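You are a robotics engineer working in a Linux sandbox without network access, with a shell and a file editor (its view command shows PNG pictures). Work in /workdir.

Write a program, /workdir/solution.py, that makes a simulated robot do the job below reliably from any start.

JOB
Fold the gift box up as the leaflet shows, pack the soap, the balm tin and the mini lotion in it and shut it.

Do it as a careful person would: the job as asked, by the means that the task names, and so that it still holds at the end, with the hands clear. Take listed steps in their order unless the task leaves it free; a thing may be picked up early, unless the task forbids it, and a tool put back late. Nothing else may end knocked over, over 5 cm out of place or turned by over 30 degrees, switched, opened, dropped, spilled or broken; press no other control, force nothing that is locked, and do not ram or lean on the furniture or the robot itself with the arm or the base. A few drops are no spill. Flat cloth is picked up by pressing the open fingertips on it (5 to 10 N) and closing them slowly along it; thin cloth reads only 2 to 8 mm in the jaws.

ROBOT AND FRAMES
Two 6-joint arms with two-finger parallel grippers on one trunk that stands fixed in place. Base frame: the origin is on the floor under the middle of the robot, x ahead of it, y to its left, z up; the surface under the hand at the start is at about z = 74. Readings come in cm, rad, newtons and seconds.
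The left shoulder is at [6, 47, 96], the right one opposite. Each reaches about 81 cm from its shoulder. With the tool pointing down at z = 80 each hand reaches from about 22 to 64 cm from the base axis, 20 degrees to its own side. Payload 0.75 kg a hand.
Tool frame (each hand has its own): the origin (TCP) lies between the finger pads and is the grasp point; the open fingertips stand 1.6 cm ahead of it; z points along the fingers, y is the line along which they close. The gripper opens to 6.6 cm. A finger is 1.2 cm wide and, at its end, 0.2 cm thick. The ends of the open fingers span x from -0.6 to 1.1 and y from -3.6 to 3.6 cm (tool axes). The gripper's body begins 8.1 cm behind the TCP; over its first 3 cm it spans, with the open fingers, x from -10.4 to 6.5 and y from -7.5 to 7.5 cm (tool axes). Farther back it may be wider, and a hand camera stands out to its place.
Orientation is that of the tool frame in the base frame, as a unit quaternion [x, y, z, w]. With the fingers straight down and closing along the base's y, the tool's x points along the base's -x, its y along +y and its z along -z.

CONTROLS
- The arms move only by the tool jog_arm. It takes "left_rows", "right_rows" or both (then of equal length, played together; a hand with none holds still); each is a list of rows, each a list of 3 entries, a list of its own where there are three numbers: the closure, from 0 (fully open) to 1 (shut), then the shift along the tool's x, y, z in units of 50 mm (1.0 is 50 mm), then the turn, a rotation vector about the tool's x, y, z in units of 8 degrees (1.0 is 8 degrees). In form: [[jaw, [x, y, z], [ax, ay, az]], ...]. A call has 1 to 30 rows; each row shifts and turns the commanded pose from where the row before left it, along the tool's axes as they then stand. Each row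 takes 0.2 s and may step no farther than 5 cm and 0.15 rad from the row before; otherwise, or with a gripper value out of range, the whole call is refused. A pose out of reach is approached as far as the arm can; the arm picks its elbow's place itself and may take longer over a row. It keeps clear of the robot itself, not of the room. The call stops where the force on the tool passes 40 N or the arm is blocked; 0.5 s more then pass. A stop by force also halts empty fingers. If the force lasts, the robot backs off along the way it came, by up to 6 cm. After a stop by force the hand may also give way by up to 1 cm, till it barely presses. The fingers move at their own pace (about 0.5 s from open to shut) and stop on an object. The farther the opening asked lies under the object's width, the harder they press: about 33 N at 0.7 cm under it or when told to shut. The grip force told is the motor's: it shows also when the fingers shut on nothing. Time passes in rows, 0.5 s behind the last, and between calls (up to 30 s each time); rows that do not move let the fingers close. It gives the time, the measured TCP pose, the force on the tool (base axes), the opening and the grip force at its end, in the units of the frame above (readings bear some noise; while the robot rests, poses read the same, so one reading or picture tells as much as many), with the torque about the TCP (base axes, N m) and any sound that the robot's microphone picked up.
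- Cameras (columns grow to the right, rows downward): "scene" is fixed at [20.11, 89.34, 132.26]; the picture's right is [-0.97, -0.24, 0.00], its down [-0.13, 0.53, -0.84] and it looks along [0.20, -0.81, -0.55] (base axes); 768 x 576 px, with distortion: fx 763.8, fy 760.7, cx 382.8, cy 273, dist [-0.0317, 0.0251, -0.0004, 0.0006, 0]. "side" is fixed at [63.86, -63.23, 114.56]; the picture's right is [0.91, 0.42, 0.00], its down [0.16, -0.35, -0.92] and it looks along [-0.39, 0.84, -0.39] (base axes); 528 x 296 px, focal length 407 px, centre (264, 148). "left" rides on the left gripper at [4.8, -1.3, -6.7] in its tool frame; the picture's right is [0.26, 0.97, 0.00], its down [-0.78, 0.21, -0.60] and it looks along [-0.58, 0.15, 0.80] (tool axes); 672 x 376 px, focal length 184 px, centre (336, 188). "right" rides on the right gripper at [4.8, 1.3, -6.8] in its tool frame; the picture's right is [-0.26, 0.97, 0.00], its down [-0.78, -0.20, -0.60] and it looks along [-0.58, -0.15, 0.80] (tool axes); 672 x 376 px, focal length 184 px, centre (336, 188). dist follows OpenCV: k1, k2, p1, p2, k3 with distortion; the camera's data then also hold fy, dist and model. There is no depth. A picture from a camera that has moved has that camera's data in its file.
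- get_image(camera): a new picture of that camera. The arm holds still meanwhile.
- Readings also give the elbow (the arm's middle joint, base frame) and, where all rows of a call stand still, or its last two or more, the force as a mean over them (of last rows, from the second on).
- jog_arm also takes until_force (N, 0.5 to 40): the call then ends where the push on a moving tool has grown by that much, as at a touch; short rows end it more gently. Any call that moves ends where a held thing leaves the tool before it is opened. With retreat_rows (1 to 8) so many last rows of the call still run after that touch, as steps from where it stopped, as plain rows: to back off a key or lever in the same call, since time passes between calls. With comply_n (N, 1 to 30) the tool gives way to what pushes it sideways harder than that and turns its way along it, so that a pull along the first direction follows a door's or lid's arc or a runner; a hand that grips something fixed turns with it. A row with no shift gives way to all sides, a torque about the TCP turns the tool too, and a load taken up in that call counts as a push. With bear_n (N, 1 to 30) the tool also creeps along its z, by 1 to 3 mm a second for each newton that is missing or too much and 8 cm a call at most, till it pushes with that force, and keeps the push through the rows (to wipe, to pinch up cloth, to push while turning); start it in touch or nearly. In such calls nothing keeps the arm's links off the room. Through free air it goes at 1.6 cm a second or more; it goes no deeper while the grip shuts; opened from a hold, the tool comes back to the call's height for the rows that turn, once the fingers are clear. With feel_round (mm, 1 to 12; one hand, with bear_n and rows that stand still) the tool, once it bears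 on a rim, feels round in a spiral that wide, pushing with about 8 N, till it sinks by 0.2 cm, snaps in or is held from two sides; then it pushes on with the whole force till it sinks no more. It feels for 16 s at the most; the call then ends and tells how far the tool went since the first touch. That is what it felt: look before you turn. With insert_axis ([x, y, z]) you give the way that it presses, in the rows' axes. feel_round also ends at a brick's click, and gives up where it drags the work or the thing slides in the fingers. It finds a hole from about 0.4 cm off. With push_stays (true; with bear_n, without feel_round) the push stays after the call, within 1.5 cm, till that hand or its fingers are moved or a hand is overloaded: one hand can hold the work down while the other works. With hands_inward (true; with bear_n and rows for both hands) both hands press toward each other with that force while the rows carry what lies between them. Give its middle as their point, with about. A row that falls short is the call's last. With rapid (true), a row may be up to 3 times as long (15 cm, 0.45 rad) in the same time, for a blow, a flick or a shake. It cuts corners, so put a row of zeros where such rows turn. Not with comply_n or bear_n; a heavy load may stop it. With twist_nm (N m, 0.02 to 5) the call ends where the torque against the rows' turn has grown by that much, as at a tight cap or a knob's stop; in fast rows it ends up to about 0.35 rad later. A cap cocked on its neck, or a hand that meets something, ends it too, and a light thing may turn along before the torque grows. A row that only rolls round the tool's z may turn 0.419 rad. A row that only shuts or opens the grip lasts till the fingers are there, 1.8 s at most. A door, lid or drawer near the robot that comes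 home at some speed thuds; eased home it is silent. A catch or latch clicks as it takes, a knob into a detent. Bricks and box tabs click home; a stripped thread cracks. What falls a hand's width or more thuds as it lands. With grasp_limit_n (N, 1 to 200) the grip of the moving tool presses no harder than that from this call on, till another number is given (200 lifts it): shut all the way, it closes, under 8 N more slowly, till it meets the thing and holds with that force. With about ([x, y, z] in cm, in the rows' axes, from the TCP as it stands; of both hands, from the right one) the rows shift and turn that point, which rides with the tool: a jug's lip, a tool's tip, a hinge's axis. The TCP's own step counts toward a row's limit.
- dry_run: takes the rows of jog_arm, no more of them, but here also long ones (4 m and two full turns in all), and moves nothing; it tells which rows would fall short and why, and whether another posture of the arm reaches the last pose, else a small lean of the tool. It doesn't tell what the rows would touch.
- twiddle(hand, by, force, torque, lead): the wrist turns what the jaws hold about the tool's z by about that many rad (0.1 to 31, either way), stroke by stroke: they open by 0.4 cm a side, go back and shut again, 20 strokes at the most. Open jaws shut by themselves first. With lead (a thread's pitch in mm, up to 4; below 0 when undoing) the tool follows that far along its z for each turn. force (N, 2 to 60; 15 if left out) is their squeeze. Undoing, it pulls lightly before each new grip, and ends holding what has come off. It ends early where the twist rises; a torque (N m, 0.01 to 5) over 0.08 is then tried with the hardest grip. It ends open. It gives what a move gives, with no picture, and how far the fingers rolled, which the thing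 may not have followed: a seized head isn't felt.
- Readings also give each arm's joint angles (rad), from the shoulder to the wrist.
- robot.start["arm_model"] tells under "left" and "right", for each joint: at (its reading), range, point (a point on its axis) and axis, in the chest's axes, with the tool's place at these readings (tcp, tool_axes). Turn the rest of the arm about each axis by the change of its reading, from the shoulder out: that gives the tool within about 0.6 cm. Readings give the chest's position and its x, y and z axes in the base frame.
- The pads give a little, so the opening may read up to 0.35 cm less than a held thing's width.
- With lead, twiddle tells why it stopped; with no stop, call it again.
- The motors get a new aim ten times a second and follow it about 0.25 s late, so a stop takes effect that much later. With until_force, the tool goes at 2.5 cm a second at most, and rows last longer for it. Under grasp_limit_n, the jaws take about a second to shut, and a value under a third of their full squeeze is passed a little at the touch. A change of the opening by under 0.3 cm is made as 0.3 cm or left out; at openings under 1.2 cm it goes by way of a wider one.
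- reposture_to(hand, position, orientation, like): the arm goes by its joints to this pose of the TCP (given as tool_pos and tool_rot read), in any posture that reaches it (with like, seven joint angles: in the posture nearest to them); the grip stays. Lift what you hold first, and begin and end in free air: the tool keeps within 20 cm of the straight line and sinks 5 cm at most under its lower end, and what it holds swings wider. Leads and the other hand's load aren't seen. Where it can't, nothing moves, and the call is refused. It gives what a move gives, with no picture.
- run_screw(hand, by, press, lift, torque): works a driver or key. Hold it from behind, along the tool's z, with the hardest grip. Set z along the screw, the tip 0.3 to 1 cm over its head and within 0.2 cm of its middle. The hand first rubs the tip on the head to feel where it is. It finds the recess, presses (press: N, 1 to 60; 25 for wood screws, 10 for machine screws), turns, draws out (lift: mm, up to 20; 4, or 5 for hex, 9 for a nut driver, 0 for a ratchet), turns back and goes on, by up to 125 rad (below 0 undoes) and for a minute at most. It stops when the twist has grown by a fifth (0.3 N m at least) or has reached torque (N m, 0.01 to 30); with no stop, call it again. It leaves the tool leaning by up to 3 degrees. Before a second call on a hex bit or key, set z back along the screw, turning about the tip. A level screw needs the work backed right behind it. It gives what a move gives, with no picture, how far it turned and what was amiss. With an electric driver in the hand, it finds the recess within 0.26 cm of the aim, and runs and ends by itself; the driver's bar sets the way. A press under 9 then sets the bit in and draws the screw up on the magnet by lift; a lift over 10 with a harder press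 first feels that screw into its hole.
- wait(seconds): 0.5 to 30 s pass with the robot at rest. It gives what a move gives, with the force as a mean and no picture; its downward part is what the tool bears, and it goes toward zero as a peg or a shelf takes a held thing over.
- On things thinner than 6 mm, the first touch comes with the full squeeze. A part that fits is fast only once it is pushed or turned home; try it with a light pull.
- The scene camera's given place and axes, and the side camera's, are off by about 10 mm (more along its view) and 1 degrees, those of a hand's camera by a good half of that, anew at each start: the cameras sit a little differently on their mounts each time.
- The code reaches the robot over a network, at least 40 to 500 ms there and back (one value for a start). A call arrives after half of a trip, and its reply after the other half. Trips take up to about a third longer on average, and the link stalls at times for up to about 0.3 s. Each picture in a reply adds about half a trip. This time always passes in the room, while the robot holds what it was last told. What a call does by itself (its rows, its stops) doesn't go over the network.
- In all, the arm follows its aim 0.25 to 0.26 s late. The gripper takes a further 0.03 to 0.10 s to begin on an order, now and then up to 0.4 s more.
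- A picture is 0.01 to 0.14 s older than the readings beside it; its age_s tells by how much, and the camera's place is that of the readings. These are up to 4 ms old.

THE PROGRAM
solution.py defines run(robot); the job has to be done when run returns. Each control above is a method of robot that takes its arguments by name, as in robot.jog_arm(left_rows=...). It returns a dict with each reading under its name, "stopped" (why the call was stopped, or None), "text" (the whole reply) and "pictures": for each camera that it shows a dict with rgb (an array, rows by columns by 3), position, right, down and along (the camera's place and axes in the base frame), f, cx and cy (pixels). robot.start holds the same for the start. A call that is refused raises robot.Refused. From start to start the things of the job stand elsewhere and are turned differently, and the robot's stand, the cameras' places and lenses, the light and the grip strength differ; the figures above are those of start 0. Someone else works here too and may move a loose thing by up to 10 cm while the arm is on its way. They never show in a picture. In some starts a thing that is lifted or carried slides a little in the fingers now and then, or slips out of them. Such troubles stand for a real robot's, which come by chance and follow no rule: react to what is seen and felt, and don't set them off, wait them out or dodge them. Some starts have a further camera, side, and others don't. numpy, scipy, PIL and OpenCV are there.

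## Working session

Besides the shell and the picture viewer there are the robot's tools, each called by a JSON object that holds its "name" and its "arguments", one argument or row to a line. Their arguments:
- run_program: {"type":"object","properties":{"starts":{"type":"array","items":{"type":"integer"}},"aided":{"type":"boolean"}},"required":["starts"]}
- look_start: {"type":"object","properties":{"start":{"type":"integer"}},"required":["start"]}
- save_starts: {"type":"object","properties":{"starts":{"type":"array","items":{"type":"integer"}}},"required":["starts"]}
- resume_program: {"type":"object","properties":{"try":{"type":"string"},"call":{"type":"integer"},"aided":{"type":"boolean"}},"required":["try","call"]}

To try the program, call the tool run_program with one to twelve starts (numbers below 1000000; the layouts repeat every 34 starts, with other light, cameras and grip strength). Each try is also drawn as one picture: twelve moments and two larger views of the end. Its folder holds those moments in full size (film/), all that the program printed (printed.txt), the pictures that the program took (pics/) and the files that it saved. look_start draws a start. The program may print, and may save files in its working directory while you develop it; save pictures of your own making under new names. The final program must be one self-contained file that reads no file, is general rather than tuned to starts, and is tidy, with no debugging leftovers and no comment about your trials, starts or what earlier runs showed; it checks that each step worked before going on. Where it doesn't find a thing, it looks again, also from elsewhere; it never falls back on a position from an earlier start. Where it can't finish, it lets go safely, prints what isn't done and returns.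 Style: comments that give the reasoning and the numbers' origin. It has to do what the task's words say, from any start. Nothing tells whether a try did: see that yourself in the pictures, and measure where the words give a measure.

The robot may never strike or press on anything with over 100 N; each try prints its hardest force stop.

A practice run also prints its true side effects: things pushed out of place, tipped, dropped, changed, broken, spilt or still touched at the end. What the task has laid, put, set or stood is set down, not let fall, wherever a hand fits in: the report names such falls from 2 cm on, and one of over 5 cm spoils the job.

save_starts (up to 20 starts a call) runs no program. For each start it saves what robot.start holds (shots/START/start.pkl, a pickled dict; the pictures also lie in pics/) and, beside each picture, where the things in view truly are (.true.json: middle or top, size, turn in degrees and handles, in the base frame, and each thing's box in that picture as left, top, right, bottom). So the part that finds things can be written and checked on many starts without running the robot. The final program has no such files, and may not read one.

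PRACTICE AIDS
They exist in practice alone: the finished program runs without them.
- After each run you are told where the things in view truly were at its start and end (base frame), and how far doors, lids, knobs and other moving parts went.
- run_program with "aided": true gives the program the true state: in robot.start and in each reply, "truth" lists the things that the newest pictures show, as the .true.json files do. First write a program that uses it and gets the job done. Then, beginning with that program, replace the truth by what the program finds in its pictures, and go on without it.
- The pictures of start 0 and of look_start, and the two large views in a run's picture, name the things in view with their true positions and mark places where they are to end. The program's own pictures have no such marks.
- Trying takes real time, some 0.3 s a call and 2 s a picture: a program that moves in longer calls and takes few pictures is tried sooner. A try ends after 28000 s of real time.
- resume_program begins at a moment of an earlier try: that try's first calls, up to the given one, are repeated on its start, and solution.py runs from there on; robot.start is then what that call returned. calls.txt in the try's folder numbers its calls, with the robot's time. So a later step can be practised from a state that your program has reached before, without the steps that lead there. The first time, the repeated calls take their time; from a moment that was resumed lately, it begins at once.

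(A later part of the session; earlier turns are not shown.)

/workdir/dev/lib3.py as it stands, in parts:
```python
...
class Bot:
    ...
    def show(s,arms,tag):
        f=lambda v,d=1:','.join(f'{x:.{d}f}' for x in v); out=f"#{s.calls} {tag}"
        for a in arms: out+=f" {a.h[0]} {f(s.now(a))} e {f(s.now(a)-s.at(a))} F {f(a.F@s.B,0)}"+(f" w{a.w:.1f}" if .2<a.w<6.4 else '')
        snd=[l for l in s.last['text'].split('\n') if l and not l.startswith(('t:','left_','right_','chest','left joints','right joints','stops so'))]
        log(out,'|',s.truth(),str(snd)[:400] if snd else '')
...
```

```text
truly, at the start (base frame, cm): gift box middle [42.4, 11.9, 74.1], turned -19.0 degrees; soap middle [46.7, -13.9, 75.9], turned -5.0 degrees; gift box inside top [42.4, 12.1, 74.3], turned -19.0 degrees; balm tin middle [46.0, -22.8, 75.8], turned -21.0 degrees; mini lotion middle [43.3, -31.2, 75.9], turned 74.0 degrees; gift box left front ear middle [28.8, 6.7, 74.1], turned to -0.0 degrees (shut 90.0, open 0.0); parts board middle [45.0, -22.6, 74.4], turned -11.0 degrees; gift box left side middle [31.9, 15.6, 74.1], turned to 0.0 degrees (shut 90.0, open 0.0); gift box front wall middle [39.3, 3.1, 74.1], turned to -0.0 degrees (shut 90.0, open 0.0); gift box wall top middle [38.3, 0.6, 74.1], turned to -0.0 degrees (shut 90.0, open 0.0); gift box inner wall middle [37.4, -2.0, 74.1], turned to 0.0 degrees (shut 90.0, open 0.0); gift box left back ear middle [35.0, 24.4, 74.1], turned to 0.0 degrees (shut 90.0, open 0.0); gift box back wall middle [45.5, 20.7, 74.1], turned to -0.0 degrees (shut 90.0, open 0.0); gift box right front ear middle [49.6, -0.7, 74.1], turned to -0.0 degrees (shut 90.0, open 0.0); gift box right side middle [52.8, 8.2, 74.1], turned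 to 0.0 degrees (shut 90.0, open 0.0); gift box left lid wing middle [39.1, 32.6, 74.1], turned to 0.0 degrees (shut 90.0, open 0.0)
truly, at the end (base frame, cm): gift box middle [40.4, 16.0, 74.1], turned 11.0 degrees; soap middle [37.6, 15.1, 75.4], turned 16.0 degrees; gift box inside top [40.4, 16.2, 74.3], turned 11.0 degrees; balm tin middle [45.3, 15.5, 75.3], turned 126.0 degrees; mini lotion middle [39.9, 20.5, 75.4], turned 101.0 degrees; parts board middle [45.0, -22.6, 74.4], turned -11.0 degrees; gift box back wall middle [39.1, 22.9, 76.6], turned to 87.4 degrees (shut 90.0, open 0.0); gift box left back ear middle [33.3, 21.4, 76.6], turned to 89.4 degrees (shut 90.0, open 0.0); gift box right back ear middle [45.0, 23.6, 76.6], turned to 89.4 degrees (shut 90.0, open 0.0); gift box lid middle [40.3, 16.7, 78.9], turned to 93.2 degrees (shut 90.0, open 0.0); gift box left lid wing middle [32.2, 14.9, 77.1], turned to 87.8 degrees (shut 90.0, open 0.0); gift box left side middle [31.9, 14.4, 76.6], turned to 89.6 degrees (shut 90.0, open 0.0); gift box right lid wing middle [48.4, 18.0, 77.1], turned to 87.8 degrees (shut 90.0, open 0.0); gift box right side middle [48.9, 17.7, 76.6], turned to 89.7 degrees (shut 90.0, open 0.0); gift box wall top middle [41.6, 9.6, 78.9], turned to 93.4 degrees (shut 90.0, open 0.0); gift box lid flap middle [41.5, 10.4, 76.9], turned to 86.4 degrees (shut 90.0, open 0.0)
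truly, parts that move: gift box left front ear turns from 90 (shut) to 0 (open) degrees: -0 at the start, -17.3 to 149.6 on the way, 89.6 at the end; gift box left side turns from 90 (shut) to 0 (open) degrees: 0 at the start, 0 to 142.2 on the way, 89.6 at the end; gift box front wall turns from 90 (shut) to 0 (open) degrees: -0 at the start, -2.6 to 90.5 on the way, 89.4 at the end; gift box wall top turns from 90 (shut) to 0 (open) degrees: -0 at the start, -0.3 to 97.2 on the way, 93.4 at the end; gift box inner wall turns from 90 (shut) to 0 (open) degrees: 0 at the start, 0 to 109.6 on the way, 85.8 at the end; gift box left back ear turns from 90 (shut) to 0 (open) degrees: 0 at the start, -17.3 to 150 on the way, 89.4 at the end; gift box back wall turns from 90 (shut) to 0 (open) degrees: -0 at the start, -1.2 to 90.5 on the way, 87.4 at the end; gift box right front ear turns from 90 (shut) to 0 (open) degrees: -0 at the start, -19.9 to 150.6 on the way, 89.6 at the end
The box is folded, packed and shut.

start 1005: the program ran to its end; ended at 828 s after 391 calls; force stops 0; side effects: none; picture: runs/111_start1005/film.png
truly, at the start (base frame, cm): gift box middle [42.4, 11.1, 74.1], turned 23.0 degrees; soap middle [63.6, -17.7, 75.9], turned -59.0 degrees; gift box inside top [42.3, 11.2, 74.3], turned 23.0 degrees; balm tin middle [56.1, -22.4, 75.8], turned -75.0 degrees; mini lotion middle [47.7, -25.2, 75.9], turned 20.0 degrees; gift box left side middle [32.2, 6.8, 74.1], turned to 0.0 degrees (shut 90.0, open 0.0); gift box left back ear middle [28.6, 15.4, 74.1], turned to 0.0 degrees (shut 90.0, open 0.0); gift box back wall middle [38.8, 19.7, 74.1], turned to -0.0 degrees (shut 90.0, open 0.0); gift box left front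 ear middle [35.9, -2.0, 74.1], turned to -0.0 degrees (shut 90.0, open 0.0); gift box front wall middle [46.0, 2.5, 74.1], turned to -0.0 degrees (shut 90.0, open 0.0); gift box left lid wing middle [26.1, 24.2, 74.1], turned to 0.0 degrees (shut 90.0, open 0.0); gift box wall top middle [47.1, -0.1, 74.1], turned to -0.0 degrees (shut 90.0, open 0.0); gift box lid middle [35.4, 27.8, 74.1], turned to -0.0 degrees (shut 90.0, open 0.0); gift box inner wall middle [48.1, -2.6, 74.1], turned to -0.0 degrees (shut 90.0, open 0.0); gift box right side middle [52.6, 15.3, 74.1], turned to -0.0 degrees (shut 90.0, open 0.0); gift box right back ear middle [49.0, 23.9, 74.1], turned to 0.0 degrees (shut 90.0, open 0.0)
truly, at the end (base frame, cm): gift box middle [38.5, 17.4, 74.1], turned 14.0 degrees; soap middle [36.1, 15.3, 75.4], turned 14.0 degrees; gift box inside top [38.5, 17.5, 74.3], turned 14.0 degrees; balm tin middle [43.5, 17.3, 75.3], turned 32.0 degrees; mini lotion middle [38.2, 21.4, 75.4], turned 104.0 degrees; gift box back wall middle [36.8, 24.2, 76.6], turned to 87.3 degrees (shut 90.0, open 0.0); gift box left back ear middle [31.1, 22.3, 76.6], turned to 89.4 degrees (shut 90.0, open 0.0); gift box right back ear middle [42.8, 25.2, 76.6], turned to 89.4 degrees (shut 90.0, open 0.0); gift box lid middle [38.4, 18.1, 79.0], turned to 92.0 degrees (shut 90.0, open 0.0); gift box left lid wing middle [30.4, 15.8, 77.2], turned to 87.6 degrees (shut 90.0, open 0.0); gift box right lid wing middle [46.5, 19.7, 77.2], turned to 87.6 degrees (shut 90.0, open 0.0); gift box left side middle [30.1, 15.3, 76.6], turned to 89.1 degrees (shut 90.0, open 0.0); parts board middle [55.7, -21.5, 74.4], turned -65.0 degrees; gift box right side middle [47.0, 19.4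, 76.6], turned to 89.1 degrees (shut 90.0, open 0.0); gift box wall top middle [40.1, 11.0, 79.0], turned to 87.8 degrees (shut 90.0, open 0.0); gift box lid flap middle [39.9, 11.8, 77.1], turned to 87.5 degrees (shut 90.0, open 0.0)
truly, parts that move: gift box left side turns from 90 (shut) to 0 (open) degrees: 0 at the start, -0.2 to 142.6 on the way, 89.1 at the end; gift box left back ear turns from 90 (shut) to 0 (open) degrees: 0 at the start, -18.2 to 149.1 on the way, 89.4 at the end; gift box back wall turns from 90 (shut) to 0 (open) degrees: -0 at the start, -1.3 to 90.5 on the way, 87.3 at the end; gift box left front ear turns from 90 (shut) to 0 (open) degrees: -0 at the start, -18.2 to 150.3 on the way, 89.6 at the end; gift box front wall turns from 90 (shut) to 0 (open) degrees: -0 at the start, -1.2 to 90.6 on the way, 89.4 at the end; gift box left lid wing turns from 90 (shut) to 0 (open) degrees: 0 at the start, -0.1 to 144.9 on the way, 87.6 at the end; gift box wall top turns from 90 (shut) to 0 (open) degrees: -0 at the start, -0.2 to 97.1 on the way, 87.8 at the end; gift box lid turns from 90 (shut) to 0 (open) degrees: -0 at the start, -2.3 to 92 on the way, 92 at the end
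The box is folded, packed and shut.

start 1006: the program ran to its end; ended at 877 s after 397 calls; force stops 0; side effects: none; picture: runs/111_start1006/film.png
truly, at the start (base frame, cm): gift box middle [32.6, 5.7, 74.1], turned -36.0 degrees; soap middle [32.6, -22.8, 75.9], turned 123.0 degrees; gift box inside top [32.7, 5.8, 74.3], turned -36.0 degrees; balm tin middle [40.0, -18.0, 75.8], turned 107.0 degrees; mini lotion middle [48.3, -14.9, 75.9], turned -158.0 degrees; gift box back wall middle [38.1, 13.2, 74.1], turned to -0.0 degrees (shut 90.0, open 0.0); gift box left side middle [23.7, 12.3, 74.1], turned to 0.0 degrees (shut 90.0, open 0.0); gift box left back ear middle [29.2, 19.7, 74.1], turned to 0.0 degrees (shut 90.0, open 0.0); parts board middle [40.5, -18.8, 74.4], turned 117.0 degrees; gift box front wall middle [27.1, -1.8, 74.1], turned to -0.0 degrees (shut 90.0, open 0.0); gift box right side middle [41.5, -0.9, 74.1], turned to 0.0 degrees (shut 90.0, open 0.0); gift box right back ear middle [47.0, 6.6, 74.1], turned to 0.0 degrees (shut 90.0, open 0.0); gift box lid middle [43.3, 20.3, 74.1], turned to -0.0 degrees (shut 90.0, open 0.0); gift box wall top middle [25.4, -4.0, 74.1], turned to -0.0 degrees (shut 90.0, open 0.0); gift box left front ear middle [18.1, 4.6, 74.1], turned to -0.0 degrees (shut 90.0, open 0.0); gift box left lid wing middle [35.4, 26.5, 74.1], turned to 0.0 degrees (shut 90.0, open 0.0)
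truly, at the end (base frame, cm): gift box middle [39.0, 17.6, 74.1], turned 14.0 degrees; soap middle [36.1, 15.2, 75.4], turned -167.0 degrees; gift box inside top [39.0, 17.8, 74.3], turned 14.0 degrees; balm tin middle [43.6, 17.3, 75.3], turned -160.0 degrees; mini lotion middle [38.3, 21.3, 75.4], turned -76.0 degrees; parts board middle [40.5, -18.8, 74.4], turned 117.0 degrees; gift box back wall middle [37.2, 24.4, 76.6], turned to 87.4 degrees (shut 90.0, open 0.0); gift box left back ear middle [31.6, 22.5, 76.6], turned to 89.5 degrees (shut 90.0, open 0.0); gift box right back ear middle [43.1, 25.5, 76.6], turned to 89.5 degrees (shut 90.0, open 0.0); gift box lid middle [38.8, 18.3, 78.9], turned to 93.0 degrees (shut 90.0, open 0.0); gift box left lid wing middle [30.9, 16.0, 77.1], turned to 87.7 degrees (shut 90.0, open 0.0); gift box right lid wing middle [46.9, 20.1, 77.1], turned to 87.7 degrees (shut 90.0, open 0.0); gift box left side middle [30.6, 15.4, 76.6], turned to 89.3 degrees (shut 90.0, open 0.0); gift box right side middle [47.4, 19.8, 76.6], turned to 89.3 degrees (shut 90.0, open 0.0); gift box wall top middle [40.6, 11.2, 79.0], turned to 88.2 degrees (shut 90.0, open 0.0); gift box lid flap middle [40.4, 12.0, 76.9], turned to 86.7 degrees (shut 90.0, open 0.0)
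truly, parts that move: gift box back wall turns from 90 (shut) to 0 (open) degrees: -0 at the start, -1.5 to 90.5 on the way, 87.4 at the end; gift box left side turns from 90 (shut) to 0 (open) degrees: 0 at the start, 0 to 143.9 on the way, 89.3 at the end; gift box left back ear turns from 90 (shut) to 0 (open) degrees: 0 at the start, -21.7 to 149.8 on the way, 89.5 at the end; gift box front wall turns from 90 (shut) to 0 (open) degrees: -0 at the start, -1.7 to 90.6 on the way, 89.4 at the end; gift box right side turns from 90 (shut) to 0 (open) degrees: 0 at the start, 0 to 141.1 on the way, 89.3 at the end; gift box right back ear turns from 90 (shut) to 0 (open) degrees: 0 at the start, -13.6 to 150 on the way, 89.5 at the end; gift box lid turns from 90 (shut) to 0 (open) degrees: -0 at the start, -1.8 to 93 on the way, 93 at the end; gift box wall top turns from 90 (shut) to 0 (open) degrees: -0 at the start, -0.2 to 97.6 on the way, 88.2 at the end
The box is folded, packed and shut.

start 1007: the program ran to its end; ended at 966 s after 405 calls; force stops 0; side effects: none; picture: runs/111_start1007/film.png
truly, at the start (base frame, cm): gift box middle [43.9, 22.5, 74.1], turned 27.0 degrees; soap middle [33.0, -17.6, 75.9], turned 137.0 degrees; gift box inside top [43.9, 22.7, 74.3], turned 27.0 degrees; balm tin middle [39.0, -11.1, 75.8], turned 121.0 degrees; mini lotion middle [46.3, -6.1, 75.9], turned -144.0 degrees; parts board middle [39.6, -11.8, 74.4], turned 131.0 degrees; gift box left side middle [34.1, 17.4, 74.1], turned to 0.0 degrees (shut 90.0, open 0.0); gift box left front ear middle [38.5, 9.0, 74.1], turned to -0.0 degrees (shut 90.0, open 0.0); gift box left back ear middle [29.9, 25.7, 74.1], turned to 0.0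 degrees (shut 90.0, open 0.0); gift box inner wall middle [50.7, 9.4, 74.1], turned to 0.0 degrees (shut 90.0, open 0.0); gift box front wall middle [48.2, 14.2, 74.1], turned to -0.0 degrees (shut 90.0, open 0.0); gift box left lid wing middle [26.6, 34.3, 74.1], turned to 0.0 degrees (shut 90.0, open 0.0); gift box wall top middle [49.5, 11.8, 74.1], turned to -0.0 degrees (shut 90.0, open 0.0); gift box back wall middle [39.6, 30.8, 74.1], turned to -0.0 degrees (shut 90.0, open 0.0); gift box lid middle [35.6, 38.6, 74.1], turned to 0.0 degrees (shut 90.0, open 0.0)
truly, at the end (base frame, cm): gift box middle [38.6, 17.6, 74.1], turned 14.0 degrees; soap middle [35.9, 15.0, 75.4], turned -167.0 degrees; gift box inside top [38.6, 17.7, 74.3], turned 14.0 degrees; balm tin middle [43.4, 17.3, 75.3], turned -152.0 degrees; mini lotion middle [38.2, 21.3, 75.4], turned -74.0 degrees; parts board middle [39.6, -11.8, 74.4], turned 131.0 degrees; gift box back wall middle [36.9, 24.4, 76.6], turned to 87.4 degrees (shut 90.0, open 0.0); gift box left back ear middle [31.2, 22.5, 76.6], turned to 89.4 degrees (shut 90.0, open 0.0); gift box right back ear middle [42.8, 25.4, 76.6], turned to 89.4 degrees (shut 90.0, open 0.0); gift box lid middle [38.4, 18.3, 78.8], turned to 93.5 degrees (shut 90.0, open 0.0); gift box left lid wing middle [30.5, 16.0, 77.0], turned to 88.1 degrees (shut 90.0, open 0.0); gift box right lid wing middle [46.5, 20.0, 77.0], turned to 87.9 degrees (shut 90.0, open 0.0); gift box left side middle [30.2, 15.5, 76.6], turned to 89.4 degrees (shut 90.0, open 0.0); gift box right side middle [47.0, 19.7, 76.6], turned to 89.4 degrees (shut 90.0, open 0.0); gift box wall top middle [40.2, 11.2, 78.9], turned to 91.0 degrees (shut 90.0, open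 0.0); gift box lid flap middle [40.0, 12.0, 76.8], turned to 86.1 degrees (shut 90.0, open 0.0)
truly, parts that move: gift box left side turns from 90 (shut) to 0 (open) degrees: 0 at the start, 0 to 142.9 on the way, 89.4 at the end; gift box left front ear turns from 90 (shut) to 0 (open) degrees: -0 at the start, -19.3 to 150.2 on the way, 89.6 at the end; gift box left back ear turns from 90 (shut) to 0 (open) degrees: 0 at the start, -19.2 to 149.4 on the way, 89.4 at the end; gift box inner wall turns from 90 (shut) to 0 (open) degrees: 0 at the start, 0 to 110.6 on the way, 88.2 at the end; gift box front wall turns from 90 (shut) to 0 (open) degrees: -0 at the start, -1.3 to 90.2 on the way, 89.4 at the end; gift box left lid wing turns from 90 (shut) to 0 (open) degrees: 0 at the start, 0 to 147.9 on the way, 88.1 at the end; gift box wall top turns from 90 (shut) to 0 (open) degrees: -0 at the start, -0.3 to 97 on the way, 91 at the end; gift box back wall turns from 90 (shut) to 0 (open) degrees: -0 at the start, -1.3 to 90.5 on the way, 87.4 at the end
The box is folded, packed and shut.

start 1008: the program ran to its end; ended at 940 s after 399 calls; force stops 0; side effects: none; picture: runs/111_start1008/film.png
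truly, at the start (base frame, cm): gift box middle [33.9, 11.4, 74.1], turned 14.0 degrees; soap middle [42.8, -24.1, 75.9], turned 116.0 degrees; gift box inside top [33.8, 11.6, 74.3], turned 14.0 degrees; balm tin middle [50.7, -20.2, 75.8], turned 100.0 degrees; mini lotion middle [59.3, -18.2, 75.9], turned -165.0 degrees; parts board middle [51.0, -21.2, 74.4], turned 110.0 degrees; gift box inner wall middle [37.4, -2.9, 74.1], turned to 0.0 degrees (shut 90.0, open 0.0); gift box left side middle [23.1, 8.8, 74.1], turned to 0.0 degrees (shut 90.0, open 0.0); gift box left front ear middle [25.4, -0.4, 74.1], turned to -0.0 degrees (shut 90.0, open 0.0); gift box front wall middle [36.1, 2.3, 74.1], turned to -0.0 degrees (shut 90.0, open 0.0); gift box wall top middle [36.8, -0.3, 74.1], turned to -0.0 degrees (shut 90.0, open 0.0); gift box left back ear middle [21.0, 17.8, 74.1], turned to 0.0 degrees (shut 90.0, open 0.0); gift box back wall middle [31.7, 20.5, 74.1], turned to -0.0 degrees (shut 90.0, open 0.0); gift box right side middle [44.6, 14.0, 74.1], turned to 0.0 degrees (shut 90.0, open 0.0); gift box right front ear middle [46.9, 4.8, 74.1], turned to -0.0 degrees (shut 90.0, open 0.0); gift box right back ear middle [42.4, 23.0, 74.1], turned to 0.0 degrees (shut 90.0, open 0.0)
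truly, at the end (base frame, cm): gift box middle [38.9, 17.1, 74.1], turned 14.0 degrees; soap middle [36.2, 14.5, 75.4], turned -170.0 degrees; gift box inside top [38.9, 17.2, 74.3], turned 14.0 degrees; balm tin middle [43.6, 16.8, 75.3], turned -158.0 degrees; mini lotion middle [38.8, 20.8, 75.4], turned -76.0 degrees; gift box back wall middle [37.3, 23.9, 76.6], turned to 87.4 degrees (shut 90.0, open 0.0); gift box left back ear middle [31.5, 22.0, 76.6], turned to 89.5 degrees (shut 90.0, open 0.0); gift box right back ear middle [43.2, 24.9, 76.6], turned to 89.5 degrees (shut 90.0, open 0.0); gift box lid middle [38.8, 17.8, 78.9], turned to 92.8 degrees (shut 90.0, open 0.0); parts board middle [51.6, -21.0, 74.4], turned 110.0 degrees; gift box left lid wing middle [30.8, 15.5, 77.1], turned to 87.7 degrees (shut 90.0, open 0.0); gift box right lid wing middle [46.9, 19.5, 77.1], turned to 87.7 degrees (shut 90.0, open 0.0); gift box left side middle [30.5, 15.0, 76.6], turned to 89.2 degrees (shut 90.0, open 0.0); gift box right side middle [47.4, 19.2, 76.6], turned to 89.2 degrees (shut 90.0, open 0.0); gift box wall top middle [40.5, 10.7, 79.0], turned to 88.6 degrees (shut 90.0, open 0.0); gift box lid flap middle [40.3, 11.5, 76.9], turned to 86.9 degrees (shut 90.0, open 0.0)
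truly, parts that move: gift box inner wall turns from 90 (shut) to 0 (open) degrees: 0 at the start, 0 to 111 on the way, 90.6 at the end; gift box left side turns from 90 (shut) to 0 (open) degrees: 0 at the start, 0 to 143.1 on the way, 89.2 at the end; gift box left front ear turns from 90 (shut) to 0 (open) degrees: -0 at the start, -19.7 to 150.1 on the way, 89.6 at the end; gift box front wall turns from 90 (shut) to 0 (open) degrees: -0 at the start, -1.8 to 90.6 on the way, 89.4 at the end; gift box wall top turns from 90 (shut) to 0 (open) degrees: -0 at the start, -0.3 to 97 on the way, 88.6 at the end; gift box left back ear turns from 90 (shut) to 0 (open) degrees: 0 at the start, -19.7 to 150.5 on the way, 89.5 at the end; gift box back wall turns from 90 (shut) to 0 (open) degrees: -0 at the start, -1.4 to 90.5 on the way, 87.4 at the end; gift box right side turns from 90 (shut) to 0 (open) degrees: 0 at the start, 0 to 142.1 on the way, 89.2 at the end
The box is folded, packed and shut.

start 1009: the program ran to its end; ended at 892 s after 410 calls; force stops 0; side effects: none; picture: runs/111_start1009/film.png
truly, at the start (base frame, cm): gift box middle [33.5, 26.5, 74.1], turned 2.0 degrees; soap middle [44.6, -3.6, 75.9], turned -41.0 degrees; gift box inside top [33.5, 26.7, 74.3], turned 2.0 degrees; balm tin middle [38.8, -10.3, 75.8], turned -57.0 degrees; mini lotion middle [31.6, -15.5, 75.9], turned 38.0 degrees; parts board middle [38.2, -9.6, 74.4], turned -47.0 degrees; gift box inner wall middle [34.0, 11.8, 74.1], turned to 0.0 degrees (shut 90.0, open 0.0); gift box wall top middle [33.9, 14.4, 74.1], turned to -0.0 degrees (shut 90.0, open 0.0); gift box right side middle [44.6, 26.9, 74.1], turned to 0.0 degrees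 (shut 90.0, open 0.0); gift box back wall middle [33.2, 35.8, 74.1], turned to -0.0 degrees (shut 90.0, open 0.0); gift box right back ear middle [44.2, 36.2, 74.1], turned to 0.0 degrees (shut 90.0, open 0.0); gift box front wall middle [33.8, 17.2, 74.1], turned to -0.0 degrees (shut 90.0, open 0.0); gift box right front ear middle [44.9, 17.4, 74.1], turned to -0.0 degrees (shut 90.0, open 0.0); gift box left front ear middle [22.8, 16.6, 74.1], turned to -0.0 degrees (shut 90.0, open 0.0); gift box lid middle [32.8, 44.6, 74.1], turned to 0.0 degrees (shut 90.0, open 0.0); gift box left side middle [22.4, 26.1, 74.1], turned to 0.0 degrees (shut 90.0, open 0.0)
truly, at the end (base frame, cm): gift box middle [38.4, 17.3, 74.1], turned 14.0 degrees; soap middle [36.0, 14.9, 75.4], turned 13.0 degrees; gift box inside top [38.3, 17.5, 74.3], turned 14.0 degrees; balm tin middle [43.1, 17.2, 75.3], turned 31.0 degrees; mini lotion middle [38.1, 21.2, 75.4], turned 105.0 degrees; gift box back wall middle [36.7, 24.1, 76.6], turned to 88.1 degrees (shut 90.0, open 0.0); parts board middle [38.2, -9.6, 74.4], turned -47.0 degrees; gift box left back ear middle [31.0, 22.2, 76.6], turned to 90.3 degrees (shut 90.0, open 0.0); gift box right back ear middle [42.6, 25.1, 76.6], turned to 90.3 degrees (shut 90.0, open 0.0); gift box lid middle [38.2, 17.9, 78.7], turned to 93.9 degrees (shut 90.0, open 0.0); gift box left lid wing middle [30.3, 15.7, 76.9], turned to 87.8 degrees (shut 90.0, open 0.0); gift box right lid wing middle [46.3, 19.7, 76.9], turned to 87.8 degrees (shut 90.0, open 0.0); gift box left side middle [30.0, 15.2, 76.6], turned to 89.5 degrees (shut 90.0, open 0.0); gift box right side middle [46.8, 19.4, 76.6], turned to 89.5 degrees (shut 90.0, open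 0.0); gift box wall top middle [40.0, 10.9, 79.0], turned to 86.7 degrees (shut 90.0, open 0.0); gift box lid flap middle [39.8, 11.7, 76.5], turned to 85.9 degrees (shut 90.0, open 0.0)
truly, parts that move: gift box inner wall turns from 90 (shut) to 0 (open) degrees: 0 at the start, -0.3 to 108.6 on the way, 92.4 at the end; gift box wall top turns from 90 (shut) to 0 (open) degrees: -0 at the start, -0.8 to 97.2 on the way, 86.7 at the end; gift box right side turns from 90 (shut) to 0 (open) degrees: 0 at the start, 0 to 143.2 on the way, 89.5 at the end; gift box back wall turns from 90 (shut) to 0 (open) degrees: -0 at the start, -1.2 to 90.5 on the way, 88.1 at the end; gift box right back ear turns from 90 (shut) to 0 (open) degrees: 0 at the start, -19.8 to 150 on the way, 90.3 at the end; gift box front wall turns from 90 (shut) to 0 (open) degrees: -0 at the start, -1.3 to 90.6 on the way, 89.4 at the end; gift box right front ear turns from 90 (shut) to 0 (open) degrees: -0 at the start, -19.8 to 148.9 on the way, 89.6 at the end; gift box left front ear turns from 90 (shut) to 0 (open) degrees: -0 at the start, -21 to 150.3 on the way, 89.6 at the end
The box is folded, packed and shut.

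start 1010: the program ran to its end; ended at 851 s after 403 calls; force stops 0; side effects: none; picture: runs/111_start1010/film.png
truly, at the start (base frame, cm): gift box middle [40.3, 19.8, 74.1], turned 27.0 degrees; soap middle [53.6, -19.0, 75.9], turned -112.0 degrees; gift box inside top [40.2, 19.9, 74.3], turned 27.0 degrees; balm tin middle [45.3, -15.8, 75.8], turned -128.0 degrees; mini lotion middle [38.0, -10.7, 75.9], turned -33.0 degrees; gift box left front ear middle [34.7, 6.3, 74.1], turned to -0.0 degrees (shut 90.0, open 0.0); gift box left side middle [30.4, 14.8, 74.1], turned to 0.0 degrees (shut 90.0, open 0.0); gift box front wall middle [44.5, 11.5, 74.1], turned to -0.0 degrees (shut 90.0, open 0.0); gift box wall top middle [45.7, 9.0, 74.1], turned to -0.0 degrees (shut 90.0, open 0.0); gift box inner wall middle [46.9, 6.6, 74.1], turned to 0.0 degrees (shut 90.0, open 0.0); gift box left back ear middle [26.2, 23.1, 74.1], turned to 0.0 degrees (shut 90.0, open 0.0); gift box back wall middle [36.1, 28.1, 74.1], turned to -0.0 degrees (shut 90.0, open 0.0); gift box right front ear middle [54.4, 16.3, 74.1], turned to -0.0 degrees (shut 90.0, open 0.0); gift box right side middle [50.2, 24.8, 74.1], turned to 0.0 degrees (shut 90.0, open 0.0); gift box left lid wing middle [23.1, 31.8, 74.1], turned to 0.0 degrees (shut 90.0, open 0.0); parts board middle [45.8, -14.9, 74.4], turned -118.0 degrees
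truly, at the end (base frame, cm): gift box middle [39.5, 17.8, 74.1], turned 14.0 degrees; soap middle [37.4, 15.5, 75.4], turned 11.0 degrees; gift box inside top [39.5, 17.9, 74.3], turned 14.0 degrees; balm tin middle [44.4, 17.9, 75.3], turned -33.0 degrees; mini lotion middle [39.2, 21.6, 75.4], turned 105.0 degrees; gift box back wall middle [37.8, 24.6, 76.6], turned to 87.4 degrees (shut 90.0, open 0.0); parts board middle [45.8, -14.9, 74.4], turned -118.0 degrees; gift box left back ear middle [32.1, 22.7, 76.6], turned to 89.4 degrees (shut 90.0, open 0.0); gift box right back ear middle [43.7, 25.6, 76.6], turned to 89.4 degrees (shut 90.0, open 0.0); gift box lid middle [39.4, 18.4, 78.9], turned to 93.0 degrees (shut 90.0, open 0.0); gift box left lid wing middle [31.4, 16.1, 77.1], turned to 87.7 degrees (shut 90.0, open 0.0); gift box right lid wing middle [47.4, 20.2, 77.1], turned to 87.7 degrees (shut 90.0, open 0.0); gift box left side middle [31.1, 15.6, 76.6], turned to 89.3 degrees (shut 90.0, open 0.0); gift box right side middle [47.9, 19.9, 76.6], turned to 89.3 degrees (shut 90.0, open 0.0); gift box wall top middle [41.2, 11.4, 79.0], turned to 89.2 degrees (shut 90.0, open 0.0); gift box lid flap middle [41.0, 12.2, 76.9], turned to 86.6 degrees (shut 90.0, open 0.0)
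truly, parts that move: gift box left front ear turns from 90 (shut) to 0 (open) degrees: -0 at the start, -19.9 to 150.5 on the way, 89.6 at the end; gift box left side turns from 90 (shut) to 0 (open) degrees: 0 at the start, 0 to 143.2 on the way, 89.3 at the end; gift box front wall turns from 90 (shut) to 0 (open) degrees: -0 at the start, -4.2 to 90.6 on the way, 89.4 at the end; gift box wall top turns from 90 (shut) to 0 (open) degrees: -0 at the start, -0.2 to 97.2 on the way, 89.2 at the end; gift box inner wall turns from 90 (shut) to 0 (open) degrees: 0 at the start, 0 to 110.6 on the way, 89.9 at the end; gift box left back ear turns from 90 (shut) to 0 (open) degrees: 0 at the start, -19.8 to 150.1 on the way, 89.4 at the end; gift box back wall turns from 90 (shut) to 0 (open) degrees: -0 at the start, -1.3 to 90.5 on the way, 87.4 at the end; gift box right front ear turns from 90 (shut) to 0 (open) degrees: -0 at the start, -14.4 to 150.1 on the way, 89.6 at the end
The box is folded, packed and shut.

start 1011: the program ran to its end; ended at 1014 s after 420 calls; force stops 0; side effects: none; picture: runs/111_start1011/film.png
truly, at the start (base frame, cm): gift box middle [48.6, 18.5, 74.1], turned -21.0 degrees; soap middle [63.5, -19.7, 75.9], turned -121.0 degrees; gift box inside top [48.7, 18.7, 74.3], turned -21.0 degrees; balm tin middle [55.8, -15.2, 75.8], turned -137.0 degrees; mini lotion middle [49.4, -9.0, 75.9], turned -42.0 degrees; gift box left front ear middle [34.9, 13.7, 74.1], turned to -0.0 degrees (shut 90.0, open 0.0); gift box left side middle [38.3, 22.6, 74.1], turned to 0.0 degrees (shut 90.0, open 0.0); gift box inner wall middle [43.3, 4.8, 74.1], turned to 0.0 degrees (shut 90.0, open 0.0); gift box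 wall top middle [44.3, 7.3, 74.1], turned to -0.0 degrees (shut 90.0, open 0.0); gift box front wall middle [45.3, 9.8, 74.1], turned to -0.0 degrees (shut 90.0, open 0.0); parts board middle [56.4, -14.4, 74.4], turned -127.0 degrees; gift box left back ear middle [41.7, 31.2, 74.1], turned to 0.0 degrees (shut 90.0, open 0.0); gift box right front ear middle [55.5, 5.7, 74.1], turned to -0.0 degrees (shut 90.0, open 0.0); gift box back wall middle [52.0, 27.2, 74.1], turned to -0.0 degrees (shut 90.0, open 0.0)
truly, at the end (base frame, cm): gift box middle [40.2, 16.9, 74.1], turned 14.0 degrees; soap middle [37.7, 14.4, 75.4], turned 11.0 degrees; gift box inside top [40.2, 17.1, 74.3], turned 14.0 degrees; balm tin middle [44.6, 16.5, 75.3], turned -38.0 degrees; mini lotion middle [39.7, 20.8, 75.4], turned 104.0 degrees; gift box back wall middle [38.5, 23.7, 76.6], turned to 87.5 degrees (shut 90.0, open 0.0); gift box left back ear middle [32.8, 21.9, 76.6], turned to 89.4 degrees (shut 90.0, open 0.0); gift box right back ear middle [44.4, 24.7, 76.6], turned to 89.4 degrees (shut 90.0, open 0.0); gift box lid middle [40.0, 17.6, 78.9], turned to 93.2 degrees (shut 90.0, open 0.0); gift box left lid wing middle [32.1, 15.3, 77.1], turned to 87.7 degrees (shut 90.0, open 0.0); gift box left side middle [31.8, 14.8, 76.6], turned to 89.3 degrees (shut 90.0, open 0.0); gift box right lid wing middle [48.1, 19.3, 77.1], turned to 87.7 degrees (shut 90.0, open 0.0); gift box right side middle [48.6, 19.0, 76.6], turned to 89.3 degrees (shut 90.0, open 0.0); parts board middle [56.4, -14.4, 74.4], turned -127.0 degrees; gift box wall top middle [41.8, 10.5, 79.0], turned to 89.7 degrees (shut 90.0, open 0.0); gift box lid flap middle [41.6, 11.3, 76.8], turned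 to 86.5 degrees (shut 90.0, open 0.0)
truly, parts that move: gift box left front ear turns from 90 (shut) to 0 (open) degrees: -0 at the start, -19.2 to 149.7 on the way, 89.6 at the end; gift box left side turns from 90 (shut) to 0 (open) degrees: 0 at the start, 0 to 142.9 on the way, 89.3 at the end; gift box inner wall turns from 90 (shut) to 0 (open) degrees: 0 at the start, 0 to 110.4 on the way, 89.5 at the end; gift box wall top turns from 90 (shut) to 0 (open) degrees: -0 at the start, -0.3 to 97.6 on the way, 89.7 at the end; gift box front wall turns from 90 (shut) to 0 (open) degrees: -0 at the start, -1.9 to 90.5 on the way, 89.4 at the end; gift box left back ear turns from 90 (shut) to 0 (open) degrees: 0 at the start, -19.1 to 149.6 on the way, 89.4 at the end; gift box right front ear turns from 90 (shut) to 0 (open) degrees: -0 at the start, -15.7 to 148.4 on the way, 89.6 at the end; gift box back wall turns from 90 (shut) to 0 (open) degrees: -0 at the start, -1.3 to 90.5 on the way, 87.5 at the end
The box is folded, packed and shut.

start 1012: the program ran to its end; ended at 896 s after 414 calls; force stops 0; side effects: none; picture: runs/111_start1012/film.png
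truly, at the start (base frame, cm): gift box middle [43.5, 12.9, 74.1], turned -2.0 degrees; soap middle [33.2, -16.6, 75.9], turned 102.0 degrees; gift box inside top [43.5, 13.0, 74.3], turned -2.0 degrees; balm tin middle [41.9, -14.7, 75.8], turned 86.0 degrees; mini lotion middle [50.7, -14.7, 75.9], turned -179.0 degrees; parts board middle [42.0, -15.7, 74.4], turned 96.0 degrees; gift box left side middle [32.4, 13.3, 74.1], turned to 0.0 degrees (shut 90.0, open 0.0); gift box back wall middle [43.8, 22.2, 74.1], turned to -0.0 degrees (shut 90.0, open 0.0); gift box left back ear middle [32.8, 22.6, 74.1], turned to 0.0 degrees (shut 90.0, open 0.0); gift box front wall middle [43.1, 3.6, 74.1], turned to -0.0 degrees (shut 90.0, open 0.0); gift box left front ear middle [32.0, 3.8, 74.1], turned to -0.0 degrees (shut 90.0, open 0.0); gift box wall top middle [43.0, 0.8, 74.1], turned to -0.0 degrees (shut 90.0, open 0.0); gift box right side middle [54.5, 12.4, 74.1], turned to 0.0 degrees (shut 90.0, open 0.0); gift box lid middle [44.2, 31.0, 74.1], turned to 0.0 degrees (shut 90.0, open 0.0); gift box left lid wing middle [34.2, 31.7, 74.1], turned to 0.0 degrees (shut 90.0, open 0.0); gift box right back ear middle [54.9, 21.7, 74.1], turned to 0.0 degrees (shut 90.0, open 0.0)
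truly, at the end (base frame, cm): gift box middle [40.0, 17.6, 74.1], turned 14.0 degrees; soap middle [37.6, 15.3, 75.4], turned -168.0 degrees; gift box inside top [40.0, 17.7, 74.3], turned 14.0 degrees; balm tin middle [44.5, 17.5, 75.3], turned 179.0 degrees; mini lotion middle [39.7, 21.5, 75.4], turned -75.0 degrees; parts board middle [42.0, -15.7, 74.4], turned 96.0 degrees; gift box back wall middle [38.3, 24.4, 76.6], turned to 87.7 degrees (shut 90.0, open 0.0); gift box left back ear middle [32.6, 22.5, 76.6], turned to 89.8 degrees (shut 90.0, open 0.0); gift box right back ear middle [44.2, 25.4, 76.6], turned to 89.8 degrees (shut 90.0, open 0.0); gift box lid middle [39.8, 18.2, 78.8], turned to 93.6 degrees (shut 90.0, open 0.0); gift box left lid wing middle [31.9, 15.9, 77.0], turned to 87.8 degrees (shut 90.0, open 0.0); gift box right lid wing middle [47.9, 20.0, 77.0], turned to 87.8 degrees (shut 90.0, open 0.0); gift box left side middle [31.6, 15.4, 76.6], turned to 89.4 degrees (shut 90.0, open 0.0); gift box right side middle [48.4, 19.7, 76.6], turned to 89.4 degrees (shut 90.0, open 0.0); gift box wall top middle [41.6, 11.2, 79.0], turned to 86.3 degrees (shut 90.0, open 0.0); gift box lid flap middle [41.4, 12.0, 76.7], turned to 86.2 degrees (shut 90.0, open 0.0)
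truly, parts that move: gift box left side turns from 90 (shut) to 0 (open) degrees: 0 at the start, 0 to 141.3 on the way, 89.4 at the end; gift box back wall turns from 90 (shut) to 0 (open) degrees: -0 at the start, -1.3 to 90.5 on the way, 87.7 at the end; gift box left back ear turns from 90 (shut) to 0 (open) degrees: 0 at the start, -14.2 to 150 on the way, 89.8 at the end; gift box front wall turns from 90 (shut) to 0 (open) degrees: -0 at the start, -3.6 to 90.6 on the way, 89.4 at the end; gift box left front ear turns from 90 (shut) to 0 (open) degrees: -0 at the start, -14.2 to 150.3 on the way, 89.6 at the end; gift box wall top turns from 90 (shut) to 0 (open) degrees: -0 at the start, -0.3 to 97.3 on the way, 86.3 at the end; gift box right side turns from 90 (shut) to 0 (open) degrees: 0 at the start, 0 to 144.3 on the way, 89.4 at the end; gift box lid turns from 90 (shut) to 0 (open) degrees: 0 at the start, -0.6 to 93.6 on the way, 93.6 at the end
The box is folded, packed and shut.
```

View /workdir/runs/111_start1004/film.png

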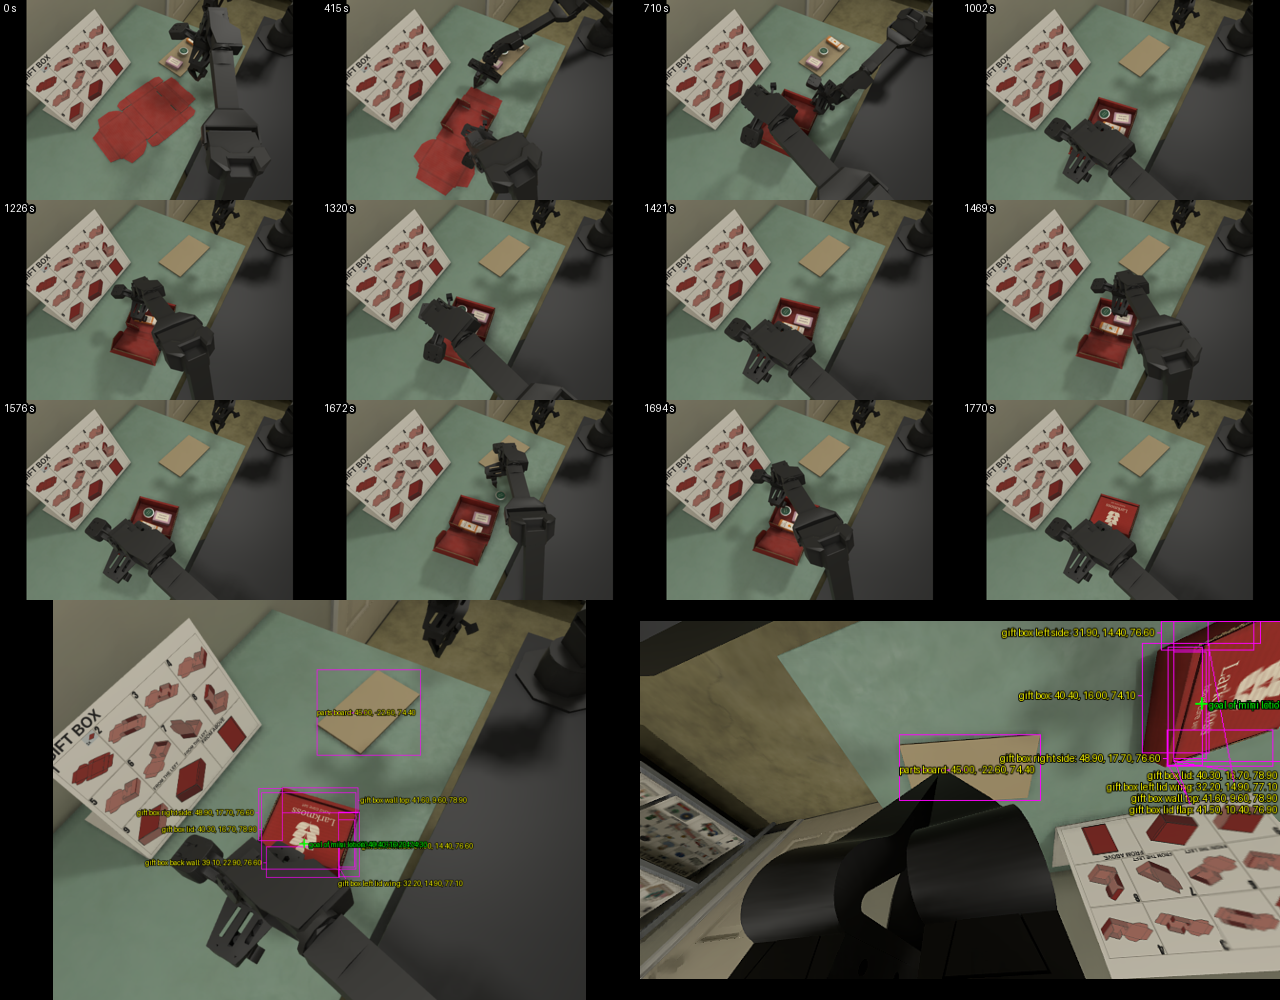

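```bash
cd /workdir; ls runs/111_start1004 | head; ls runs/111_start1004/pics | wc -l; head -5 runs/111_start1004/calls.txt | cut -c1-200; for r in runs/111_start10*; do echo $r $(grep -c -i -E "thud|left the tool|slip|stopped" $r/calls.txt); done; grep -n -i -E "thud|left the tool|slip|stopped|click" runs/111_start1004/calls.txt | cut -c1-200 | head -40
```

```text
calls.txt
film
film.png
pics
printed.txt
solution.py
526
1 0.9 s reposture_to
2 2.3 s jog_arm
3 3.3 s reposture_to
4 5.9 s jog_arm
5 6.2 s get_image
runs/111_start1001 0
runs/111_start1002 0
runs/111_start1003 0
runs/111_start1004 0
runs/111_start1005 0
runs/111_start1006 0
runs/111_start1007 0
runs/111_start1008 0
runs/111_start1009 0
runs/111_start1010 0
runs/111_start1011 0
runs/111_start1012 0
```

```bash
cd /workdir && awk '$4=="get_image"{printf "%s@%s ", $1, $2} END{print ""}' runs/111_start1004/calls.txt | fold -w 200; ls runs/111_start1004/pics | grep png | tr '\n' ' ' | fold -w 200; cat dev/q/show.py | head -30
```

```text
5@6.2 7@9.8 9@14.4 11@16.7 13@20.2 15@25.5 17@29.2 19@32.9 21@37.0 24@42.2 26@44.5 28@48.9 30@50.8 32@52.9 34@59.1 36@63.1 38@66.2 40@69.7 48@86.1 49@86.5 57@98.1 58@98.5 66@109.9 67@110.4 75@121.6 76
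@122.0 89@148.0 90@148.4 96@157.2 97@157.7 105@170.8 106@171.2 112@180.1 113@180.6 117@213.7 118@214.1 126@229.5 127@229.9 133@239.2 134@239.6 138@272.6 139@273.0 152@316.8 153@317.2 161@341.3 162@341
.7 170@365.2 171@365.6 179@391.1 180@391.5 198@445.1 199@445.6 218@490.6 219@491.1 234@521.4 235@521.8 241@530.7 242@531.1 251@568.3 252@568.8 255@573.5 256@574.0 265@619.7 266@620.2 277@677.3 278@677
.8 281@681.4 282@681.9 291@709.8 292@710.3 296@717.1 297@717.5 300@725.2 302@728.1 304@730.6 306@732.6 309@736.8 318@750.6 322@758.1 323@759.2 324@759.6 333@774.0 334@774.4 335@775.2 338@779.9 340@781
.9 342@784.5 344@786.5 347@791.2 356@805.6 360@813.2 361@813.9 362@814.4 371@830.0 372@830.4 373@831.1 376@836.2 378@840.1 380@842.5 382@844.6 385@849.0 394@864.4 398@872.0 399@873.7 400@874.1 413@897
.5 414@898.0 417@907.0 419@909.5 422@916.4 424@920.9 426@928.8 428@931.6 430@933.7 434@940.2 435@941.3 436@941.8 450@970.3 451@970.8 454@979.8 456@982.2 459@989.3 461@993.8 463@1001.9 465@1004.8 467@1
006.8 474@1025.0 475@1025.4 478@1034.0 480@1036.5 483@1043.8 485@1048.2 487@1057.3 489@1060.2 491@1062.3 495@1068.7 496@1069.8 497@1070.2 512@1104.8 513@1105.3 516@1113.9 518@1116.5 521@1123.0 523@112
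7.4 525@1136.7 527@1139.5 529@1141.6 533@1148.0 534@1149.0 535@1149.5 550@1183.8 551@1184.3 554@1193.0 556@1195.4 559@1202.2 561@1206.6 563@1213.5 565@1216.4 567@1218.4 571@1224.9 572@1225.9 573@1226.
4 582@1240.6 583@1241.1 584@1241.8 588@1246.0 589@1247.6 590@1248.1 599@1262.9 600@1263.4 601@1264.1 603@1268.5 606@1276.8 608@1279.2 611@1286.2 613@1289.8 615@1296.5 617@1299.4 619@1301.4 626@1319.5 
627@1320.0 630@1328.9 632@1331.4 635@1338.7 637@1342.7 639@1351.0 641@1353.8 643@1355.9 650@1374.1 651@1374.6 659@1389.4 660@1389.8 663@1399.0 665@1401.4 668@1408.8 670@1413.2 672@1421.3 674@1424.2 67
6@1426.2 680@1432.8 681@1433.6 682@1434.1 691@1448.2 692@1448.7 693@1449.3 697@1453.2 698@1454.4 699@1454.9 708@1468.7 709@1469.1 710@1469.9 713@1474.9 715@1477.6 718@1483.8 720@1487.9 722@1498.9 724@
1501.8 726@1503.8 730@1510.4 731@1511.1 732@1511.5 746@1545.3 747@1545.7 750@1554.7 752@1557.2 755@1564.0 757@1568.1 759@1576.5 761@1579.3 763@1581.4 767@1588.1 768@1588.8 769@1589.2 780@1612.1 781@16
12.5 784@1621.6 786@1624.2 789@1630.7 791@1634.7 793@1644.0 795@1646.8 797@1649.0 801@1656.1 802@1656.8 803@1657.3 812@1671.7 813@1672.1 814@1672.9 818@1677.0 819@1677.7 820@1678.2 829@1694.2 830@1694
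.6 831@1695.4 833@1699.3 836@1704.5 837@1705.0 857@1761.7 858@1762.1 
000_left.png 000_right.png 000_scene.png 000_side.png 006_scene.png 008_left.png 011_left.png 013_left.png 016_left.png 019_left.png 021_left.png 024_left.png 026_left.png 030_right.png 032_right.png 
035_right.png 037_right.png 039_right.png 042_right.png 044_right.png 047_right.png 049_scene.png 059_scene.png 060_left.png 070_scene.png 071_left.png 080_scene.png 081_left.png 090_scene.png 091_lef
t.png 107_scene.png 108_left.png 115_scene.png 116_left.png 125_scene.png 126_left.png 133_scene.png 134_left.png 139_scene.png 140_left.png 149_scene.png 150_left.png 156_scene.png 157_left.png 162_s
cene.png 163_left.png 178_scene.png 179_left.png 188_scene.png 189_left.png 198_scene.png 199_left.png 208_scene.png 209_left.png 229_scene.png 230_left.png 250_scene.png 251_left.png 267_scene.png 26
8_left.png 274_scene.png 275_left.png 285_scene.png 286_left.png 289_scene.png 290_left.png 300_scene.png 301_left.png 313_scene.png 314_left.png 317_scene.png 318_left.png 327_scene.png 328_left.png 
332_scene.png 333_left.png 336_right.png 338_scene.png 340_right.png 342_right.png 345_right.png 354_right.png 358_left.png 359_scene.png 360_left.png 369_scene.png 370_left.png 371_left.png 374_right
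.png 376_scene.png 378_right.png 380_right.png 383_right.png 392_right.png 396_left.png 397_scene.png 398_left.png 407_scene.png 408_left.png 409_left.png 412_right.png 414_scene.png 416_right.png 418
_right.png 421_right.png 430_right.png 434_left.png 435_scene.png 436_left.png 449_scene.png 450_left.png 453_left.png 455_left.png 458_right.png 460_scene.png 462_scene.png 464_right.png 466_right.pn
g 470_left.png 471_scene.png 472_left.png 486_scene.png 487_left.png 490_left.png 492_left.png 495_right.png 497_scene.png 499_scene.png 501_right.png 503_right.png 510_scene.png 511_left.png 514_left
.png 516_left.png 519_right.png 521_scene.png 523_scene.png 525_right.png 527_right.png 531_left.png 532_scene.png 533_left.png 548_scene.png 549_left.png 552_left.png 554_left.png 557_right.png 559_s
cene.png 561_scene.png 563_right.png 565_right.png 569_left.png 570_scene.png 571_left.png 586_scene.png 587_left.png 590_left.png 592_left.png 595_right.png 597_scene.png 599_scene.png 601_right.png 
603_right.png 607_left.png 608_scene.png 609_left.png 618_scene.png 619_left.png 620_left.png 624_left.png 625_scene.png 626_left.png 635_scene.png 636_left.png 637_left.png 639_left.png 642_left.png 
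644_left.png 647_right.png 649_scene.png 651_scene.png 653_right.png 655_right.png 662_scene.png 663_left.png 666_left.png 668_left.png 671_right.png 673_scene.png 675_scene.png 677_right.png 679_righ
t.png 686_scene.png 687_left.png 695_scene.png 696_left.png 699_left.png 701_left.png 704_right.png 706_scene.png 708_scene.png 710_right.png 712_right.png 716_left.png 717_scene.png 718_left.png 727_
scene.png 728_left.png 729_left.png 733_left.png 734_scene.png 735_left.png 744_scene.png 745_left.png 746_left.png 749_left.png 751_left.png 754_right.png 756_scene.png 758_scene.png 760_right.png 76
2_right.png 766_left.png 767_scene.png 768_left.png 782_scene.png 783_left.png 786_left.png 788_left.png 791_right.png 793_scene.png 795_scene.png 797_right.png 799_right.png 803_left.png 804_scene.pn
g 805_left.png 816_scene.png 817_left.png 820_left.png 822_left.png 825_right.png 827_scene.png 829_scene.png 831_right.png 833_right.png 837_left.png 838_scene.png 839_left.png 848_scene.png 849_left
.png 850_left.png 854_left.png 855_scene.png 856_left.png 865_scene.png 866_left.png 867_left.png 869_left.png 872_scene.png 873_left.png 893_scene.png 894_left.png """show.py ex*.pkl ... : replay explain and draw the model on the pictures -> /tmp/show.png"""
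import sys,pickle,numpy as np,glob
exec(''.join(open(f).read() for f in sorted(glob.glob('/workdir/src/*.py'))))
rows=[]
for f in sys.argv[1:]:
    S=pickle.load(open(f,'rb')); W=World.__new__(World); W.x,W.P,W.mount,W.calibrating=S['x'].copy(),S['P'].copy(),S['mount'],False
    cams=[dict(c,tone=camera(c)['tone']) for c in S['cams']]
    before={c:round(W.angle(c)) for c in ('back_wall','lid','flap')}
    ok=W.explain(cams,S['doubts'],S['wide'])
    print(f,ok,before,{c:(round(W.angle(c)),S['T'][c]['now']) for c in ('back_wall','lid','flap')})
    ims=[]
    for c in cams:
        W.x[W.OWN:]=0
        c=W.corrected(c,W.x)[0]; o=project(c,W.box()[0]+W.box()[1]@V(0,8,7)); k=3 if c['name']=='scene' else 2
        h=int(260/k); x0,y0=int(np.clip(o[0]-h,0,c['rgb'].shape[1]-2*h)),int(np.clip(o[1]-h,0,c['rgb'].shape[0]-2*h))
        im=cv2.resize(c['rgb'][y0:y0+2*h,x0:x0+2*h,::-1],None,fx=k,fy=k,interpolation=cv2.INTER_CUBIC)
        i,p,uv,n,line=expected_edges(c,W.poses(W.x),3)
        for (u,v),l in zip(uv,line): cv2.circle(im,(int((u-x0+.5)*k),int((v-y0+.5)*k)),1,(255,255,0) if l else (0,255,255),-1)
        ims.append(cv2.resize(im,(520,520)))
    rows.append(np.hstack(ims))
cv2.imwrite('/tmp/show.png',np.vstack(rows))
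```

```bash
cd /workdir && cat > dev/q/sheet.py <<'EOF'
"""sheet.py RUNDIR name name ... -> /tmp/show.png"""
import sys,cv2,numpy as np
d=sys.argv[1]; ims=[]
for n in sys.argv[2:]:
    im=cv2.imread(f'{d}/pics/{n}.png')
    im=cv2.resize(im,(640,360)) if 'scene' not in n else cv2.resize(im[130:490,60:700],(640,360))
    cv2.putText(im,n,(5,20),0,0.7,(0,255,255),2); ims.append(im)
while len(ims)%2: ims.append(ims[0]*0)
cv2.imwrite('/tmp/show.png',np.vstack([np.hstack(ims[i:i+2]) for i in range(0,len(ims),2)]))
EOF
python3 dev/q/sheet.py runs/111_start1004 409_left 434_left 436_left 450_left 453_left 455_left 470_left 472_left
```

```text
(no output)
```

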